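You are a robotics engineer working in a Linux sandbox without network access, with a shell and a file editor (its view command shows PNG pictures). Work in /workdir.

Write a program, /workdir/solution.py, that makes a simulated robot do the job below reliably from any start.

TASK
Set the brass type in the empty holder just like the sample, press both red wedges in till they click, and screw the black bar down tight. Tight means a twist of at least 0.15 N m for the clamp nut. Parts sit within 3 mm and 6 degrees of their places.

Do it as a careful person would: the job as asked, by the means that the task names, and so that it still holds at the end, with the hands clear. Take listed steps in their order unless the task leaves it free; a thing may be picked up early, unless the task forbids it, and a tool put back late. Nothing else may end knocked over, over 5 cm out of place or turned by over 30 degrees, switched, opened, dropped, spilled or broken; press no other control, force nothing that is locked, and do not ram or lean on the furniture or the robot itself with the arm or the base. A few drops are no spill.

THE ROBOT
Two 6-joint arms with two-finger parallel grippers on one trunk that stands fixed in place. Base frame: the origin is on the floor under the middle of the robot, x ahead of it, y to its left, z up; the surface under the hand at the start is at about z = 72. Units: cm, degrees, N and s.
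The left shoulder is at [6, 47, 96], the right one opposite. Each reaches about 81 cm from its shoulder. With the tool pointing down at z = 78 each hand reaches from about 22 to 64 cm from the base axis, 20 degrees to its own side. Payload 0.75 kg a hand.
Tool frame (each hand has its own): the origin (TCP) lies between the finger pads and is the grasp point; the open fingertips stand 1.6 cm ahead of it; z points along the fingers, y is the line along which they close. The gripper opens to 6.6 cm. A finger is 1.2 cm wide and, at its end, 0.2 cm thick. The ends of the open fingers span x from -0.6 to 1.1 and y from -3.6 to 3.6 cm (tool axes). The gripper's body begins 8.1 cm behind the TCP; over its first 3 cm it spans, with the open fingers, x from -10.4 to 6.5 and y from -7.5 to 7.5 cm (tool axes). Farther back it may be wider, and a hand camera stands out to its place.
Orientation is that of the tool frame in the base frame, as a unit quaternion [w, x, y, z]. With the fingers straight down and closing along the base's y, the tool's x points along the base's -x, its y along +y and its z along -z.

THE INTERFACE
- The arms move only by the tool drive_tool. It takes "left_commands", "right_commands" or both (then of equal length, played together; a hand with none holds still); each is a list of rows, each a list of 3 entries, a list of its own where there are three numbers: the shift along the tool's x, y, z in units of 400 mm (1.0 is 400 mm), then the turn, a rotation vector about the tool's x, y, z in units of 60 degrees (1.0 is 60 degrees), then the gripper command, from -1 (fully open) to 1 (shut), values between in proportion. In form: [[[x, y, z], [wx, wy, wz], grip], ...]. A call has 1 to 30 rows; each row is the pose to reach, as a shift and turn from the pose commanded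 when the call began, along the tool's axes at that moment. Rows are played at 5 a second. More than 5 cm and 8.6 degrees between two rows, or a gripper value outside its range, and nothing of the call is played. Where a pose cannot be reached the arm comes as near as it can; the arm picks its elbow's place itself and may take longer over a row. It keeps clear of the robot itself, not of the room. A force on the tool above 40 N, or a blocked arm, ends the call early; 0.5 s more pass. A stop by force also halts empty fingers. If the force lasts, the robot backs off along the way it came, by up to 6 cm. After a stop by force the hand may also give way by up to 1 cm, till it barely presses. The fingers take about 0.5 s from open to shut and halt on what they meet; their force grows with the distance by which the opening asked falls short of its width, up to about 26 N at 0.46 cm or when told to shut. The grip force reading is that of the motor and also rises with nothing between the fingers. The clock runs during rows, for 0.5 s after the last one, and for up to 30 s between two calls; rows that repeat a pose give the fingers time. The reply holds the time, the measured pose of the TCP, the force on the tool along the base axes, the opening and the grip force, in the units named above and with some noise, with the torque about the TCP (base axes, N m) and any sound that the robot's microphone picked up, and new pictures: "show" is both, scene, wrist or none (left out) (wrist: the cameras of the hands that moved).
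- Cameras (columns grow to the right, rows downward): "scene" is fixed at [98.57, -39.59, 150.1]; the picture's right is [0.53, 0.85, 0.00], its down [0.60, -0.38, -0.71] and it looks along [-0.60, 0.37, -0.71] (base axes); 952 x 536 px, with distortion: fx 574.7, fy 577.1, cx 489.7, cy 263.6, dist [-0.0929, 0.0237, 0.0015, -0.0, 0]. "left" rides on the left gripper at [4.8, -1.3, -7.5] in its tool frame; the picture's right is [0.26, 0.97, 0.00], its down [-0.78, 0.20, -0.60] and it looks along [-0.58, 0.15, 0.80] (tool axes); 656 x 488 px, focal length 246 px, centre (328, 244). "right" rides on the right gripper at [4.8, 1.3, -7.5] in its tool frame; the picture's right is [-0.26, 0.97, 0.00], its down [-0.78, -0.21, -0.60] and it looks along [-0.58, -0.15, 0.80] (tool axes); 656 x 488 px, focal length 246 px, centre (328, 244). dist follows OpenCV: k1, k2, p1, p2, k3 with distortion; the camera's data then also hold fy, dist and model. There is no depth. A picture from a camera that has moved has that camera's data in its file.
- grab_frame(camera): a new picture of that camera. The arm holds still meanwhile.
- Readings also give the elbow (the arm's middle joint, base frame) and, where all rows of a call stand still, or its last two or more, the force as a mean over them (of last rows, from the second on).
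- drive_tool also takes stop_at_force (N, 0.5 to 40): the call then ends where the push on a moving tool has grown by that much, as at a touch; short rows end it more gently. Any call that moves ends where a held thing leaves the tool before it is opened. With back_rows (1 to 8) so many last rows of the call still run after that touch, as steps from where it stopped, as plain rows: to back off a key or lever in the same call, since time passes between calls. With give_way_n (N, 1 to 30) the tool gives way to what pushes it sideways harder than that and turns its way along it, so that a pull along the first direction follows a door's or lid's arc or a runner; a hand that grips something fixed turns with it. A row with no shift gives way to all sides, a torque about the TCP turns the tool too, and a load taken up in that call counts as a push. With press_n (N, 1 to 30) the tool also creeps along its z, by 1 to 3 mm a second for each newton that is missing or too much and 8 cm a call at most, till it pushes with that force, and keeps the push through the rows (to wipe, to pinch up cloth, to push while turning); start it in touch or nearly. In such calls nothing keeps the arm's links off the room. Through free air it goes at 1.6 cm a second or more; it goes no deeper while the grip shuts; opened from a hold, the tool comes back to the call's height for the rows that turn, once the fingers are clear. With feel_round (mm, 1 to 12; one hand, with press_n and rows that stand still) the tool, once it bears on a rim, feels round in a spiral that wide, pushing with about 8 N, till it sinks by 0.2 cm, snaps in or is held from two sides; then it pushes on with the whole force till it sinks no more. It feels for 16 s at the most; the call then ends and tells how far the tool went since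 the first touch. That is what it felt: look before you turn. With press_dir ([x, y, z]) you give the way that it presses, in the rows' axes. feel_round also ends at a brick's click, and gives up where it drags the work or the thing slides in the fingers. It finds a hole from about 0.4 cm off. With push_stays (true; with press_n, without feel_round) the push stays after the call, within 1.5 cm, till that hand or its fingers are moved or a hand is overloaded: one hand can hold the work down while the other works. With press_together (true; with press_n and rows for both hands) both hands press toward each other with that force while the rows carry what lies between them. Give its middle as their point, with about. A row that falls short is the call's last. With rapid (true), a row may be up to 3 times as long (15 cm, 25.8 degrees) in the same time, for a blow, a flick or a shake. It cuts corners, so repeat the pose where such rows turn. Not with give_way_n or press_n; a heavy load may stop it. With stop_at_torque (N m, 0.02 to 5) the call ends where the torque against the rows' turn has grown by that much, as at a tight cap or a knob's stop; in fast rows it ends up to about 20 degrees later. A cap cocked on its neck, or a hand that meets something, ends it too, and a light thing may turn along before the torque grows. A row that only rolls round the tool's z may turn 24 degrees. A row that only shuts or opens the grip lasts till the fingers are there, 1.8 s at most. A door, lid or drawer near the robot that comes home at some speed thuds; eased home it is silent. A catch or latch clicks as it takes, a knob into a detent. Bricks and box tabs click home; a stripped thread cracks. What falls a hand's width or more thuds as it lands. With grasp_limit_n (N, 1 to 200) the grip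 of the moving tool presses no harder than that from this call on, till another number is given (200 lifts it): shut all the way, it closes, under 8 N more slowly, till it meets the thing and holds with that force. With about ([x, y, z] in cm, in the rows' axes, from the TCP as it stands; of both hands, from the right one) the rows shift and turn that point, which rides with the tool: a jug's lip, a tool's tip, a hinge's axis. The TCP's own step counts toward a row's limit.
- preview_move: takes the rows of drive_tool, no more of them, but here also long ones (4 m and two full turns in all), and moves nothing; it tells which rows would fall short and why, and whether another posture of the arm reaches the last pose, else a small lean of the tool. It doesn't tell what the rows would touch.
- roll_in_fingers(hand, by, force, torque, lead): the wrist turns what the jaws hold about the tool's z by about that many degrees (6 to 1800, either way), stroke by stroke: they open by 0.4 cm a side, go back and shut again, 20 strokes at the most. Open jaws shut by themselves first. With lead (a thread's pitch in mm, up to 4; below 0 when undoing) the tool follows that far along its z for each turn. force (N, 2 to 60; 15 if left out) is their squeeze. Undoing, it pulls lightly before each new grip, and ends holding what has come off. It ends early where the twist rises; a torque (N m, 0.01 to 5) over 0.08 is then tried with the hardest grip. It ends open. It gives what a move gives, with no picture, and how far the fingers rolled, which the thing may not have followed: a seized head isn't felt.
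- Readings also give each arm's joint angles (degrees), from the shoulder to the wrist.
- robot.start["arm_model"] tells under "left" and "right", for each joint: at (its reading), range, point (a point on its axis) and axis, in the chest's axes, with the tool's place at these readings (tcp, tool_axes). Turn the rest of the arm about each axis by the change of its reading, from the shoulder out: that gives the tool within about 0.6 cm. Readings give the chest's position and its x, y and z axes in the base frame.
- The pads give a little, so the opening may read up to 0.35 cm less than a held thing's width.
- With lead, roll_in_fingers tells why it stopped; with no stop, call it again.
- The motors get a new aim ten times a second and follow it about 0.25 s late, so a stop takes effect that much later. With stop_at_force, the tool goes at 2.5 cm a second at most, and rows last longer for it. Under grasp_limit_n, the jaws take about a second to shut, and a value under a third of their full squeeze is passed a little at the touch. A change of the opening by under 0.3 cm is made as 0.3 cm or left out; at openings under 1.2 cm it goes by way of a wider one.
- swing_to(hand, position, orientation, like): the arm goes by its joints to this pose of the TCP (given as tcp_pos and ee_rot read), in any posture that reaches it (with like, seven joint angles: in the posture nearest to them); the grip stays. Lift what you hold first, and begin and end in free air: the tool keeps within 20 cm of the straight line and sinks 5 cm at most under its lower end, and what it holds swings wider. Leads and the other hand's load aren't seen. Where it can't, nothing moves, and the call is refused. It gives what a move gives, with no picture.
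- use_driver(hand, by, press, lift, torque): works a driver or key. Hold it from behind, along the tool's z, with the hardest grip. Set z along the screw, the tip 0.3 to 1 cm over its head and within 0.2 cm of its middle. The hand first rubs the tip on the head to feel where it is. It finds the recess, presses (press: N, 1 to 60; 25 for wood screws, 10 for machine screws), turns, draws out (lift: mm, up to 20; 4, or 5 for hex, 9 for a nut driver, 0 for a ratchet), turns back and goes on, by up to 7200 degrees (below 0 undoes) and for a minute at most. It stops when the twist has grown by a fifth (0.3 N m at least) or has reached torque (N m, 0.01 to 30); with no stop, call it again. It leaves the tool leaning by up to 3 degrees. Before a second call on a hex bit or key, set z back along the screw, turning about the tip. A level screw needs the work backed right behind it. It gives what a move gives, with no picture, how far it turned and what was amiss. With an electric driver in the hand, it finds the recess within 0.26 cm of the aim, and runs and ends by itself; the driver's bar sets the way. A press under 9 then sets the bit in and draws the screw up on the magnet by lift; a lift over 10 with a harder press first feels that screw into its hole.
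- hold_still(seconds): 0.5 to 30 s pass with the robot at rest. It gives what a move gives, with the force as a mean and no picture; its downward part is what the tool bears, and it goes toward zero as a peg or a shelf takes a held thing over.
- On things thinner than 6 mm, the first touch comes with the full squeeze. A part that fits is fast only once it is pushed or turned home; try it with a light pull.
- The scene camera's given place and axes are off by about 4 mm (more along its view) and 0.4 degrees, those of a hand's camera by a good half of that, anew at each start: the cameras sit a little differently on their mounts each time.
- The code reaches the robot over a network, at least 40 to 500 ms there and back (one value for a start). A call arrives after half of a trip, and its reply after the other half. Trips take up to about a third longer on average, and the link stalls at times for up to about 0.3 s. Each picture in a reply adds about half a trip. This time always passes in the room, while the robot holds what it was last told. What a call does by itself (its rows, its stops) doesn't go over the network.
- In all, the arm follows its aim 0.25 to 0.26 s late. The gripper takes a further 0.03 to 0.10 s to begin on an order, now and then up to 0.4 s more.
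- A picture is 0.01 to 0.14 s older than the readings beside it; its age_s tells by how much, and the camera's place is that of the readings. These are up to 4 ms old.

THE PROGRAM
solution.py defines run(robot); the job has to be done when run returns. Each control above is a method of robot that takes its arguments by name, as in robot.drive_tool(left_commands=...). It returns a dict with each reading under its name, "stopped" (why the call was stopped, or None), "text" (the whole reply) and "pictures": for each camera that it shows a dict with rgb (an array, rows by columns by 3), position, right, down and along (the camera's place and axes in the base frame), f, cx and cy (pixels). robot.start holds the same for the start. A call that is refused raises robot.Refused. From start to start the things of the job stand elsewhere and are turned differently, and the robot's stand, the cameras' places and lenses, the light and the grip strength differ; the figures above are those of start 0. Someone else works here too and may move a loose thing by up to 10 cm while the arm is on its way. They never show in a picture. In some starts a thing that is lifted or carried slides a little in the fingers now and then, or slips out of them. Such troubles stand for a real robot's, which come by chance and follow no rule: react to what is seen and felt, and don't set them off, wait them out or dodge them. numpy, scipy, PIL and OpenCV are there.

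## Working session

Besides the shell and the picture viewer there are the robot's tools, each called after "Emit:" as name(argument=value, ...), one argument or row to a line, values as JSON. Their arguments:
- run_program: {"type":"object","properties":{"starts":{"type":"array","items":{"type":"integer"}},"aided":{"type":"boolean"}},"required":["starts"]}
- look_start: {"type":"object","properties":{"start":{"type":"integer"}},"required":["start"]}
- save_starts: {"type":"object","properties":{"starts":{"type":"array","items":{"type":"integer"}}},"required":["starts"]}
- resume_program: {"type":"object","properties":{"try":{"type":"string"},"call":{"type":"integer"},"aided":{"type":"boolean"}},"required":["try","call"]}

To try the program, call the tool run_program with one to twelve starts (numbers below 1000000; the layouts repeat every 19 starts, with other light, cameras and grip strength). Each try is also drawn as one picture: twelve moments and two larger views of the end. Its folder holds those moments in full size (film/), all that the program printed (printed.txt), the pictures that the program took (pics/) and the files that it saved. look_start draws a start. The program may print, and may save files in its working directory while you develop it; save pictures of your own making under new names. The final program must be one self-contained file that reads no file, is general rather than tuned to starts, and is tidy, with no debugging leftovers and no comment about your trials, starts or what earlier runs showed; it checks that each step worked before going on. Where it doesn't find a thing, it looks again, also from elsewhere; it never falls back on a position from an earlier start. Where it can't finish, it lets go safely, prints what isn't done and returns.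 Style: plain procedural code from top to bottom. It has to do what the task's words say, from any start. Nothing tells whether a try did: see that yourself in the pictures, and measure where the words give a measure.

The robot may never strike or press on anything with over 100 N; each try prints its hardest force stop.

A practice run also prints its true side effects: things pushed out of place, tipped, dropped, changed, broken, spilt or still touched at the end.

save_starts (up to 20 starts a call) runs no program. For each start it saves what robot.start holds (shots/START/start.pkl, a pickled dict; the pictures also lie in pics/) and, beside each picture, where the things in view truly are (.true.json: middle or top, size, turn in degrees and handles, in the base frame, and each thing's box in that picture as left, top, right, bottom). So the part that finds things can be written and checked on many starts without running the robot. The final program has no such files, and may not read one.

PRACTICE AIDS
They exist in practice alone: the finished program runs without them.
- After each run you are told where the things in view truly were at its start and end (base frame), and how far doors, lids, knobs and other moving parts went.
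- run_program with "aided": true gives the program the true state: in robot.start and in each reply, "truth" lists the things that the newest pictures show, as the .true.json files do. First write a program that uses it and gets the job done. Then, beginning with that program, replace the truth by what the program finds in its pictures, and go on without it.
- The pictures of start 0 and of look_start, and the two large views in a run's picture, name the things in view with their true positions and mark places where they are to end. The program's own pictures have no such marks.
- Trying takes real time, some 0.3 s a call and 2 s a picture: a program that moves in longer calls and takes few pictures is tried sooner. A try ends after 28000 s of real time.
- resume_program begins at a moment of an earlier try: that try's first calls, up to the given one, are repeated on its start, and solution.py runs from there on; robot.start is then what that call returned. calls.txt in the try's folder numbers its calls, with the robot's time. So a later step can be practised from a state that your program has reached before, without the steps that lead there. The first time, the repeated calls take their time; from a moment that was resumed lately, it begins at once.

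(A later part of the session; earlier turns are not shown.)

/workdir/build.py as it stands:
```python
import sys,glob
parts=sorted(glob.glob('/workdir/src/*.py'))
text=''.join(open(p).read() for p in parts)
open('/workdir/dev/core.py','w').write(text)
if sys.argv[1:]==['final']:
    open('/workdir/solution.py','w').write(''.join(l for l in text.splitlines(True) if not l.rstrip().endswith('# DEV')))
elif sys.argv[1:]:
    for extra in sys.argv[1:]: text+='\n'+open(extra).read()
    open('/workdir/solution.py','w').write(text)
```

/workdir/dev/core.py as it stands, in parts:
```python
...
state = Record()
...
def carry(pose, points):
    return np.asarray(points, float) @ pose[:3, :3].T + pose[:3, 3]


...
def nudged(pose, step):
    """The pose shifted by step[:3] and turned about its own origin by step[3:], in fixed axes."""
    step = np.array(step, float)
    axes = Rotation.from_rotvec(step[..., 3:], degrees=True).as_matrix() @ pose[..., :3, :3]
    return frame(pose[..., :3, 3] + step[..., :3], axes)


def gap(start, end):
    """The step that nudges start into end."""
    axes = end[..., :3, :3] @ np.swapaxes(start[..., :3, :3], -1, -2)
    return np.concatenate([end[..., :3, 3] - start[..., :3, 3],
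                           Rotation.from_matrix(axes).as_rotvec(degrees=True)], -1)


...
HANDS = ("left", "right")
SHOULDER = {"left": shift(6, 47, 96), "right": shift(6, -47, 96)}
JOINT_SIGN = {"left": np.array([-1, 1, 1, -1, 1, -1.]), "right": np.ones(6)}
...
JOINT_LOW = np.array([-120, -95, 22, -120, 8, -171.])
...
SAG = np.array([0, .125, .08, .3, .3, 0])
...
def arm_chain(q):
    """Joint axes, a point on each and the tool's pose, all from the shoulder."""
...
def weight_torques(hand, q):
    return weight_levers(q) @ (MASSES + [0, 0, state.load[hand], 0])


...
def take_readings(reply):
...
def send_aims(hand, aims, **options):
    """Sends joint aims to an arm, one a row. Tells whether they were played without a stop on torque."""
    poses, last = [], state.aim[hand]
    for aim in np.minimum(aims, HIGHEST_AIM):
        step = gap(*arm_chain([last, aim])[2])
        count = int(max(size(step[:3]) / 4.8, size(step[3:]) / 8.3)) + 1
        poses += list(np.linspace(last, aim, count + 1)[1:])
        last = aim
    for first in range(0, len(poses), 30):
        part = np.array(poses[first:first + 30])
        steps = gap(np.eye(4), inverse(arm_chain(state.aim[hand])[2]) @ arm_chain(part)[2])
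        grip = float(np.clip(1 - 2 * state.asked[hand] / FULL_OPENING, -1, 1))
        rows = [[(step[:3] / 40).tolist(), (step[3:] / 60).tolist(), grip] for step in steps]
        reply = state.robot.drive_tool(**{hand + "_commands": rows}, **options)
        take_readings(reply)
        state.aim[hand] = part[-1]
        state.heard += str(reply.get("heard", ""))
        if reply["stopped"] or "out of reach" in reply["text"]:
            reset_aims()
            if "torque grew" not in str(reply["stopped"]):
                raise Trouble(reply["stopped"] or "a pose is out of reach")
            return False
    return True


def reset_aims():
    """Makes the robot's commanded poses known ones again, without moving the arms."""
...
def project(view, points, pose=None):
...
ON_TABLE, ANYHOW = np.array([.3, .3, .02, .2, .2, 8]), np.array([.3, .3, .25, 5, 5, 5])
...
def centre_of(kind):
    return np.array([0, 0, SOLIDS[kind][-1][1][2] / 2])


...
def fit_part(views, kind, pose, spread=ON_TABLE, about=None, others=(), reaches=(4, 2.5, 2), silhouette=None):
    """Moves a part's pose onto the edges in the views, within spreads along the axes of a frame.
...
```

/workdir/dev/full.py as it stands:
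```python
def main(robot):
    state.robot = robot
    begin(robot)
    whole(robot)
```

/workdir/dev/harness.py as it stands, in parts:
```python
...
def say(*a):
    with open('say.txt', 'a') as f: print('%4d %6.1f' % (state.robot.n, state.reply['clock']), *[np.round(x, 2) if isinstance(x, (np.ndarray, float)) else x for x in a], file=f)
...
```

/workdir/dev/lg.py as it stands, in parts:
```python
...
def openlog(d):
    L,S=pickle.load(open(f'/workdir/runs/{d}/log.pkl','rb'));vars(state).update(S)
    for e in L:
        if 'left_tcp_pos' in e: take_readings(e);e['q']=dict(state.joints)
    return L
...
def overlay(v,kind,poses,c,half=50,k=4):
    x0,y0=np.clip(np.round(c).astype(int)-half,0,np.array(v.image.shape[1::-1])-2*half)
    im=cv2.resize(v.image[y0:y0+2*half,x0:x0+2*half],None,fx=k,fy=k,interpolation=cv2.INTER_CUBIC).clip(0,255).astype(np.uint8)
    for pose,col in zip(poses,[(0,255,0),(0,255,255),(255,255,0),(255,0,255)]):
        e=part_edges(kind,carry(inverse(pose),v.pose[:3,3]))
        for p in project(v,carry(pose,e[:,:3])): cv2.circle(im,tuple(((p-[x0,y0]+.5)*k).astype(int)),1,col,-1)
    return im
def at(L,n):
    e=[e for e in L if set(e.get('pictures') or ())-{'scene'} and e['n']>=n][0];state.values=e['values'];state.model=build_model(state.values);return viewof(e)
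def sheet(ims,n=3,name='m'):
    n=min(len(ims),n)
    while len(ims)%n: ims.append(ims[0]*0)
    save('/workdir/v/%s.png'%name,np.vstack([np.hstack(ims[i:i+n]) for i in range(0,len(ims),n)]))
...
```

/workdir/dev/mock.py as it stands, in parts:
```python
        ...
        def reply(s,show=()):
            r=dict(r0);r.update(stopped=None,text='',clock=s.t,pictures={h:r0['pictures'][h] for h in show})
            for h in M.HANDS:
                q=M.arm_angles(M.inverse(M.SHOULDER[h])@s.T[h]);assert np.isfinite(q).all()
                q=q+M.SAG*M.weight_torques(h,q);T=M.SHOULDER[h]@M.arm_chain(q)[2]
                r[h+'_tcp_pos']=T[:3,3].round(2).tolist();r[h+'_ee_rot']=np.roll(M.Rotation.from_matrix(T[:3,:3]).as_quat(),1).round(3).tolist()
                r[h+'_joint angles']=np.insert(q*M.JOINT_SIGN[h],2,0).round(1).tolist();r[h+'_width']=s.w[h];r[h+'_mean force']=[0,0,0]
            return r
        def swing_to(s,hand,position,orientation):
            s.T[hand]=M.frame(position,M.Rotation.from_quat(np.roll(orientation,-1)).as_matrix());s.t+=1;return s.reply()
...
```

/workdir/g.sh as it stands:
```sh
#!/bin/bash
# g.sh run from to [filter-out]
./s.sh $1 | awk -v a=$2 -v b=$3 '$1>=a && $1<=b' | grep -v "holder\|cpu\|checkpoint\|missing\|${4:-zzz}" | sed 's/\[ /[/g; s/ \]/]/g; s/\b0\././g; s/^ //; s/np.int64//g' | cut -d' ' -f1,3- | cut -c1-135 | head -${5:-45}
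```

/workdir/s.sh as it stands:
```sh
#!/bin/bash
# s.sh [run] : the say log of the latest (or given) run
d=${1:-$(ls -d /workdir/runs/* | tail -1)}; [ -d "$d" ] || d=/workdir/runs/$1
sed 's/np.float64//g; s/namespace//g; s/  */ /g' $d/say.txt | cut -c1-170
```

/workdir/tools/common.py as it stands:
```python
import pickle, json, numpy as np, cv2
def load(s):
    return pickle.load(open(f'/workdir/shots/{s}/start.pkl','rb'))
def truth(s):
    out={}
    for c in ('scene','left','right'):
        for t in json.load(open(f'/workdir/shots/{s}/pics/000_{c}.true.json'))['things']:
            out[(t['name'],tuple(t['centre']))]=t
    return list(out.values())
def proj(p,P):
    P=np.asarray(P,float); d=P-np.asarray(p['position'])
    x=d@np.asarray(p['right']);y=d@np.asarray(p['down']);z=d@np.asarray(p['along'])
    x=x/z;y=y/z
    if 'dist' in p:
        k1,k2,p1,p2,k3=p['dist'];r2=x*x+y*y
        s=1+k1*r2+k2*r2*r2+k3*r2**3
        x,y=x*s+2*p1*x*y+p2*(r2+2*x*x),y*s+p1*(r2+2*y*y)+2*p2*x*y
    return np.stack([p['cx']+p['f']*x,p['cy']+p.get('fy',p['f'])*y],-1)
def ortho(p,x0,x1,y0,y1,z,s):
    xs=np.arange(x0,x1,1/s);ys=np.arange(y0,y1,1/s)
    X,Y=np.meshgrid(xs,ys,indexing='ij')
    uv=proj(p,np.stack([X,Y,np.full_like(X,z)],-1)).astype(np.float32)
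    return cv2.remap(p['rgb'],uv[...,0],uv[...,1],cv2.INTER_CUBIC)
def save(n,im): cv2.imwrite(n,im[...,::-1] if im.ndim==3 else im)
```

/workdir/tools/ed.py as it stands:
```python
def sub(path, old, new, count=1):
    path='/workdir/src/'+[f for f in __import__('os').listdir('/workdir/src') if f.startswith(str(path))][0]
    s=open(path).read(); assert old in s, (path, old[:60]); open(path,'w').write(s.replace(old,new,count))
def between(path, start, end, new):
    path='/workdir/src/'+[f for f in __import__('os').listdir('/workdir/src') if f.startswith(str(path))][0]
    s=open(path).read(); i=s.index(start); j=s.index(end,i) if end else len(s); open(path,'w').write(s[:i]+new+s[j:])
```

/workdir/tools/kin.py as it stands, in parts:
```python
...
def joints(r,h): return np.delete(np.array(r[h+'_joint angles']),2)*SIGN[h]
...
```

```bash
cd /workdir/tools && python - <<'EOF'
from ed import *
between(20, 'def reset_aims():', 'def aims_for', '''def reset_aims():
    """Makes the robot's commanded poses known ones again. The arms stay, except that a stretched elbow is bent."""
    for hand in HANDS:
        q = state.joints[hand] + max(JOINT_LOW[2] - state.joints[hand][2], 0) * np.array([0, -.5, 1, 0, -.5, 0])
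        state.aim[hand] = q - SAG * weight_torques(hand, q)
        pose = SHOULDER[hand] @ arm_chain(state.aim[hand])[2]
        orientation = np.roll(Rotation.from_matrix(pose[:3, :3]).as_quat(), 1)
        try:
            take_readings(state.robot.swing_to(hand=hand, position=pose[:3, 3].tolist(), orientation=orientation.tolist(),
                                               like=np.insert(state.aim[hand] * JOINT_SIGN[hand], 2, 0).tolist()))
        except state.robot.Refused:
            say('REFUSED', hand)  # DEV
            state.aim[hand] = state.joints[hand]


''')
EOF
cd .. && cat > tools/t97.py <<'EOF'
import sys,glob; sys.path.insert(0,'/workdir/dev')
from lg import *
for d in sorted(sum([glob.glob('/workdir/runs/%s*'%p) for p in sys.argv[1:]],[])):
    d=d.split('/')[-1]; L=openlog(d)
    R=[(abs(e['q'][h]-e['aim'][h]).max(),e['n'],h[0],int(abs(e['q'][h]-e['aim'][h]).argmax())) for e in L if e['name']=='drive_tool' and not e['stopped'] for h in e['moved']]
    R.sort(reverse=True); print(d[-4:],[(round(float(r[0]),1),)+r[1:] for r in R[:4]], 'min elbow %.1f'%min(e['q'][h][2] for e in L if 'q' in e for h in HANDS))
    del L
EOF
python build.py; python tools/t97.py 072; ./g.sh 072_start3005 25 45 settled 14;  ./g.sh 072_start3005 340 366 zzz 12; ./g.sh 072_start3000 370 392 zzz 12; ./g.sh 072_start3007 390 406 zzz 12; ./g.sh 072_start3002 20 37 zzz 12
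```

```text
3000 [(3.2, 458, 'r', 1), (3.1, 282, 'l', 1), (3.0, 198, 'l', 1), (3.0, 92, 'r', 1)] min elbow 29.2
3001 [(3.0, 281, 'r', 1), (3.0, 904, 'l', 1), (3.0, 140, 'r', 1), (3.0, 905, 'l', 1)] min elbow 30.0
3002 [(2.9, 441, 'r', 1), (2.8, 34, 'r', 1), (2.8, 551, 'r', 1), (2.8, 440, 'r', 1)] min elbow 36.5
3003 [(3.1, 327, 'r', 1), (2.9, 328, 'r', 1), (2.9, 174, 'l', 1), (2.8, 224, 'l', 1)] min elbow 28.5
3004 [(3.0, 237, 'l', 1), (3.0, 384, 'r', 1), (2.9, 218, 'l', 1), (2.9, 386, 'r', 1)] min elbow 33.1
3005 [(3.2, 239, 'r', 1), (3.2, 43, 'r', 1), (3.1, 145, 'r', 1), (3.1, 146, 'r', 1)] min elbow 25.8
3006 [(3.3, 142, 'l', 1), (2.9, 451, 'l', 1), (2.9, 143, 'l', 1), (2.9, 207, 'r', 1)] min elbow 28.9
3007 [(3.0, 46, 'l', 1), (3.0, 212, 'l', 1), (3.0, 316, 'r', 2), (2.9, 43, 'l', 1)] min elbow 27.9
3008 [(3.4, 91, 'l', 1), (3.1, 329, 'l', 1), (3.0, 37, 'l', 1), (2.9, 330, 'l', 1)] min elbow 30.2
3009 [(67.8, 14, 'r', 2), (67.8, 13, 'r', 2), (67.7, 16, 'r', 2), (67.7, 18, 'r', 2)] min elbow 1.3
3010 [(2.7, 79, 'l', 1), (2.5, 41, 'r', 1), (2.5, 310, 'r', 1), (2.5, 314, 'r', 1)] min elbow 29.4
3011 [(3.6, 17, 'l', 2), (3.5, 18, 'l', 2), (3.0, 15, 'l', 1), (3.0, 16, 'l', 1)] min elbow 30.0
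30 STEP 1 making room
30 STEP 2 setting the K
30 plan K right 2.51 [-10.28 -.46 . .01 .01 -31.51] tilt 7.51 w 2.0 False
39 in hand K .64 1.94 [-.05 -.09 .18 -.48 .37 .03]
39 way 0 (yaw=(-90.0), lean=-16, start=(-5.3100000000000005), rest=(0), short=0) inf
40 TROUBLE a pose is out of reach 
343 in hand flower .59 1.94 [-.04 .01 .14 -.24 -.73 .05]
343 way 16 (yaw=(-90.0), lean=-24, start=(4.509943310888408), rest=(-9), short=0) 3.04
345 down [-.04 .31 -.13 .52 -.27 .29] 1.94 64.38
346 slid [-.03 .03 .05 .03 .17 .14]
351 inspected flower .79 [.02 -. -.] .78 [. -. -. -.1 -.5 1.1]
351 STEP 13 pressing a wedge in
359 plan wedge left 12.71 [-13.35 16.86 .79 -11.64 89.47 11.68] tilt .03 w 2.1 [-13.31 11.84 .8 -58.11 75.73 58.11]
362 settled 0 [-.03 -.1 .19 .03]
364 TROUBLE the fingers missed the wedge 
371 centred .81 [-.03 -.03 -.08 .27 -.7 .33]
374 rows in doubt
374 finger left .64 tilt 22.5 [-35.96 59.51 50. -15.03 50.41 -29.37]
379 settled 1 [-.05 -.05 .15 .05]
380 press 3 [-.04 .07 -.04] [. .] 59.36 
381 press 7 [-.03 .08 -.06] [.19 -.36] 59.37 
382 press 11 [-.04 .08 -.07] [.35 -.74] 59.4 
383 press 15 [-.05 .09 -.08] [.54 -1.15] 59.46 
384 press 18 [.02 .13 -.07] [.81 -1.57] 59.46 snap
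386 STEP 14 pressing a wedge in
386 plan wedge left 5.85 [-.4 16.44 .8 -13. 89.32 12.94] tilt .04 w 2.1 [-10.6 13.96 .8 -46.72 80.93 46.72]
389 settled 0 [-.1 -.11 .17 .05]
395 inspected bar .84 [.05 .06 .] .35 [-.1 .2 .8 3.1 2.3 .8]
395 STEP 16 screwing a nut down
395 plan nut right 1.55 [-4.5 -34.15 . -.02 . .03] tilt 22.5 w 2.16 False
403 settled 3 [.02 .02 .62 .38]
405 TROUBLE the fingers missed the nut 
27 STEP 1 making room
27 plan wedge right 14.15 [5.99 -1.62 .8 95.5 -47.58 95.57] tilt 39.11 w 2.4 [-14.16 -12.31 .8 -119.27 -15.7 -119.27]
32 settled 2 [.1 .01 .18 -.13]
36 in hand wedge .2 2.33 [.04 -.03 .02 .05 .06 -.15]
36 TROUBLE the wedge is not in the hand as it should be 
```

```bash
cd /workdir/tools && python - <<'EOF'
from ed import *
sub(20, '''        if reply["stopped"] or "out of reach" in reply["text"]:
''', '''        if reply["stopped"] or "out of reach" in reply["text"] or abs(state.joints[hand] - part[-1]).max() > 10:
''')
EOF
cd .. && python build.py && cat > tools/t98.py <<'EOF'
import sys,glob; sys.path.insert(0,'/workdir/dev')
from lg import *
ims=[]
for d,n,m,kind in (('072_start3005',360,364,'wedge'),('072_start3000',387,391,'wedge'),('072_start3007',397,405,'nut'),('072_start3002',29,36,'wedge')):
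    L=openlog(d)
    print([(e['n'],e[e['moved'][0]+'_width']) for e in L if m-2<=e['n']<=m and e['moved']])
    l=[l for l in open('/workdir/runs/%s/say.txt'%d) if ' plan ' in l and int(l.split()[0])<=n][-1]
    pose=nudged(np.eye(4),[float(x) for x in l.split('[')[1].split(']')[0].split()])
    v=at(L,int(l.split()[0])+1)
    pose2,share,_=fit_part([v],kind,pose,ON_TABLE*[1,1,4,2,2,1],reaches=(12,8,5,3,2)); print(share,gap(pose,pose2))
    ims.append(overlay(v,kind,[pose2],project(v,carry(pose,centre_of(kind))),55,4))
    del L
sheet(ims,2)
EOF
python tools/t98.py
```

```text
[(362, 3.41), (363, 0.0), (364, 3.41)]
1.0 [-0.01 -0.03 -0.04 -0.05  0.04  0.58]
[(389, 3.39), (390, 0.0), (391, 3.39)]
0.9954128440366973 [ 0.01 -0.02 -0.08 -0.02 -0.03  0.98]
[(403, 3.4), (404, 0.0), (405, 3.3)]
1.0 [ 0.05 -0.05  0.03 -0.01 -0.    0.17]
[(34, 2.33), (35, 2.33), (36, 2.33)]
0.8670520231213873 [ 0.08  0.1  -0.04  0.14 -0.06  0.37]
```

```bash
cd /workdir && ls && python build.py dev/harness.py dev/full.py && wc -l solution.py && cat src/20*
```

```text
build.py
dev
f.sh
g.sh
pics
runs
s.sh
shots
solution.py
src
start0
t.sh
tools
v
2431 solution.py

# ---------------------------------------------------------------- the arms

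HANDS = ("left", "right")
SHOULDER = {"left": shift(6, 47, 96), "right": shift(6, -47, 96)}
JOINT_SIGN = {"left": np.array([-1, 1, 1, -1, 1, -1.]), "right": np.ones(6)}
UPPER_ARM, FOREARM, HAND_LENGTH, ELBOW_OFFSET = 30.594, 30.0, 19.974, 11.31
JOINT_LOW = np.array([-120, -95, 22, -120, 8, -171.])
JOINT_HIGH = np.array([120, 67.3, 160, 120, 122, 171.])
HIGHEST_AIM = np.array([175, 66.6, 175, 175, 125, 174])
PLATE_FRONT, PLATE_TOP, WRIST_RADIUS = 12.4, -9.5, 3.
GRIPPER_BACK = np.array([(x, side * y, z) for x, y, z in ((-11.5, 3, -11.6), (-4, 7.5, -8.1), (6.5, 7.5, -8.1))
                         for side in (-1, 1)])
FULL_OPENING = 6.6
MASSES = np.array([1.0, 1.2, 0.45, -0.02])
SAG = np.array([0, .125, .08, .3, .3, 0])
FRICTION = np.array([.25, .65, .4, .15, .15, .25])
COMPLIANCE = np.array([.77, .17, .24, .9, .4, 3.3])


def arm_chain(q):
    """Joint axes, a point on each and the tool's pose, all from the shoulder."""
    q = np.asarray(q, float)
    waist = turn(2, q[..., 0])
    upper = waist @ turn(1, q[..., 1] + ELBOW_OFFSET - 90)
    fore = waist @ turn(1, q[..., 1] + q[..., 2] - 90)
    rolled = fore @ turn(0, q[..., 3])
    hand = rolled @ turn(1, q[..., 4])
    elbow = UPPER_ARM * upper[..., :3, 0]
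    wrist = elbow + FOREARM * fore[..., :3, 0]
    axes = [waist[..., :3, 2], waist[..., :3, 1], waist[..., :3, 1], fore[..., :3, 0], rolled[..., :3, 1],
            hand[..., :3, 0]]
    tool = frame(wrist + HAND_LENGTH * hand[..., :3, 0], (hand @ turn(0, q[..., 5]) @ turn(1, 90))[..., :3, :3])
    return np.stack(axes, -2), np.stack([0 * elbow, 0 * elbow, elbow, wrist, wrist, wrist], -2), tool


def arm_angles(tool):
    """Joint angles for a tool pose given from the shoulder; NaN where it is out of reach."""
    wrist = tool[..., :3, 3] - HAND_LENGTH * tool[..., :3, 2]
    span = size(wrist)
    pitch = np.arctan2(size(wrist[..., :2]), wrist[..., 2])
    with np.errstate(invalid="ignore"):
        upper = np.degrees(pitch - np.arccos((UPPER_ARM**2 + span**2 - FOREARM**2) / (2 * UPPER_ARM * span)))
        fore = np.degrees(pitch + np.arccos((FOREARM**2 + span**2 - UPPER_ARM**2) / (2 * FOREARM * span)))
    waist = np.degrees(np.arctan2(wrist[..., 1], wrist[..., 0]))
    m = turn(1, 90 - fore) @ turn(2, -waist) @ tool @ turn(1, -90)
    last = np.degrees([np.arctan2(m[..., 1, 0], -m[..., 2, 0]), np.arccos(np.clip(m[..., 0, 0], -1, 1)),
                       np.arctan2(m[..., 0, 1], m[..., 0, 2])])
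    return np.stack([waist, upper - ELBOW_OFFSET, fore - upper + ELBOW_OFFSET, *last], -1)


def weight_levers(q):
    """Torque (N m) on each joint from 1 kg at the elbow, the wrist, the TCP and 1 m beside the TCP."""
    axes, pivots, tool = arm_chain(q)
    points = np.stack([pivots[..., 2, :], pivots[..., 3, :], tool[..., :3, 3]], -2)
    arms = points[..., None, :, :] - pivots[..., :, None, :]
    arms[..., 3:, 0, :] = 0
    arms = np.concatenate([arms, 100 * tool[..., None, None, :3, 0] + 0 * arms[..., :1, :]], -2)
    return .0981 * (arms[..., 0] * axes[..., None, 1] - arms[..., 1] * axes[..., None, 0])


def weight_torques(hand, q):
    return weight_levers(q) @ (MASSES + [0, 0, state.load[hand], 0])


def jacobian(q, point):
    """Motion (cm, degrees) of a point fixed in the tool, per degree of each joint, in base axes."""
    axes, pivots, tool = arm_chain(q)
    return np.vstack([np.radians(np.cross(axes, carry(tool, point) - pivots)).T, axes.T])


def tool_pose(hand, q, model=None):
    """Where the tool truly is when the joints read q."""
    arm = (model or state.model).arms[hand]
    return arm.shoulder @ arm_chain(q + arm.offset + arm.flex * weight_torques(hand, q))[2]


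def joints_for(hand, tool):
    """What the joints read when the tool truly has this pose."""
    arm = state.model.arms[hand]
    q = arm_angles(inverse(arm.shoulder) @ tool) - arm.offset
    return q - arm.flex * weight_torques(hand, q - arm.flex * weight_torques(hand, q))


def joint_room(q):
    """Degrees left to the nearest joint limit, or to the robot's own plate; negative where out of reach.

    A degree of the shoulder and a cm to the plate count thrice.
    """
    _, pivots, tool = arm_chain(q)
    x, _, z = np.moveaxis(np.concatenate([carry_each(tool, GRIPPER_BACK), pivots[..., 3:4, :] - WRIST_RADIUS], -2), -1, 0)
    plate = 3 * np.maximum(x - PLATE_FRONT, z - PLATE_TOP).min(-1)
    return np.nan_to_num(np.minimum((np.minimum(q - JOINT_LOW, JOINT_HIGH - q) * [1, 3, 1, 1, 1, 1]).min(-1), plate), nan=-99)


def take_readings(reply):
    state.reply = reply
    for hand in HANDS:
        q = np.delete(reply[hand + "_joint angles"], 2) * JOINT_SIGN[hand]
        w, x, y, z = reply[hand + "_ee_rot"]
        read = frame(reply[hand + "_tcp_pos"], Rotation.from_quat([x, y, z, w]).as_matrix())
        miss = gap(SHOULDER[hand] @ arm_chain(q)[2], read)
        weights = np.array([100, 100, 100, 15, 15, 15.])
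        slope = jacobian(q, (0, 0, 0)) * weights[:, None]
        state.joints[hand] = q + np.linalg.solve(slope.T @ slope + 900 * np.eye(6), slope.T @ (miss * weights))
        state.opening[hand] = reply[hand + "_width"]


def send_aims(hand, aims, **options):
    """Sends joint aims to an arm, one a row. Tells whether they were played without a stop on torque."""
    poses, last = [], state.aim[hand]
    for aim in np.minimum(aims, HIGHEST_AIM):
        step = gap(*arm_chain([last, aim])[2])
        count = int(max(size(step[:3]) / 4.8, size(step[3:]) / 8.3)) + 1
        poses += list(np.linspace(last, aim, count + 1)[1:])
        last = aim
    for first in range(0, len(poses), 30):
        part = np.array(poses[first:first + 30])
        steps = gap(np.eye(4), inverse(arm_chain(state.aim[hand])[2]) @ arm_chain(part)[2])
        grip = float(np.clip(1 - 2 * state.asked[hand] / FULL_OPENING, -1, 1))
        rows = [[(step[:3] / 40).tolist(), (step[3:] / 60).tolist(), grip] for step in steps]
        reply = state.robot.drive_tool(**{hand + "_commands": rows}, **options)
        take_readings(reply)
        state.aim[hand] = part[-1]
        state.heard += str(reply.get("heard", ""))
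        if reply["stopped"] or "out of reach" in reply["text"] or abs(state.joints[hand] - part[-1]).max() > 10:
            reset_aims()
            if "torque grew" not in str(reply["stopped"]):
                raise Trouble(reply["stopped"] or "a pose is out of reach")
            return False
    return True


def reset_aims():
    """Makes the robot's commanded poses known ones again. The arms stay, except that a stretched elbow is bent."""
    for hand in HANDS:
        q = state.joints[hand] + max(JOINT_LOW[2] - state.joints[hand][2], 0) * np.array([0, -.5, 1, 0, -.5, 0])
        state.aim[hand] = q - SAG * weight_torques(hand, q)
        pose = SHOULDER[hand] @ arm_chain(state.aim[hand])[2]
        orientation = np.roll(Rotation.from_matrix(pose[:3, :3]).as_quat(), 1)
        try:
            take_readings(state.robot.swing_to(hand=hand, position=pose[:3, 3].tolist(), orientation=orientation.tolist(),
                                               like=np.insert(state.aim[hand] * JOINT_SIGN[hand], 2, 0).tolist()))
        except state.robot.Refused:
            say('REFUSED', hand)  # DEV
            state.aim[hand] = state.joints[hand]


def aims_for(hand, path):
    """Aims that lead the soft joints along a path of readings, against sag and friction."""
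    sag, last = SAG * weight_torques(hand, path), state.joints[hand]
    lead = np.clip((state.aim[hand] - last + sag[0]) / FRICTION, -1, 1)
    aims = []
    for q, down in zip(path, sag):
        lead = np.clip(lead + (q - last) / .03, -1, 1)
        aims.append(q - down + lead * FRICTION)
        last = q
    return np.array(aims)


def follow(hand, corners, speed=20., rest=1, **options):
    """Moves through joint readings at a speed (cm/s), easing in and out."""
    corners = np.vstack([state.joints[hand], corners])
    fine = np.vstack([np.linspace(a, b, 8, endpoint=False) for a, b in zip(corners, corners[1:])] + [corners[-1]])
    tools = arm_chain(fine)[2]
    steps = gap(tools[:-1], tools[1:])
    rows = np.r_[0, np.cumsum(np.maximum(size(steps[:, :3]) * 5 / speed, size(steps[:, 3:]) / 7.6) + 1e-6)]
    count = int(rows[-1] + 2)
    pace = np.cumsum(np.minimum(1, np.minimum(np.arange(1, count + 1) / 2, np.arange(count, 0, -1) / 3)))
    path = np.stack([np.interp(pace / pace[-1] * rows[-1], rows, column) for column in fine.T], -1)
    aims = aims_for(hand, path)
    return send_aims(hand, list(aims) + [aims[-1]] * rest, **options)
```

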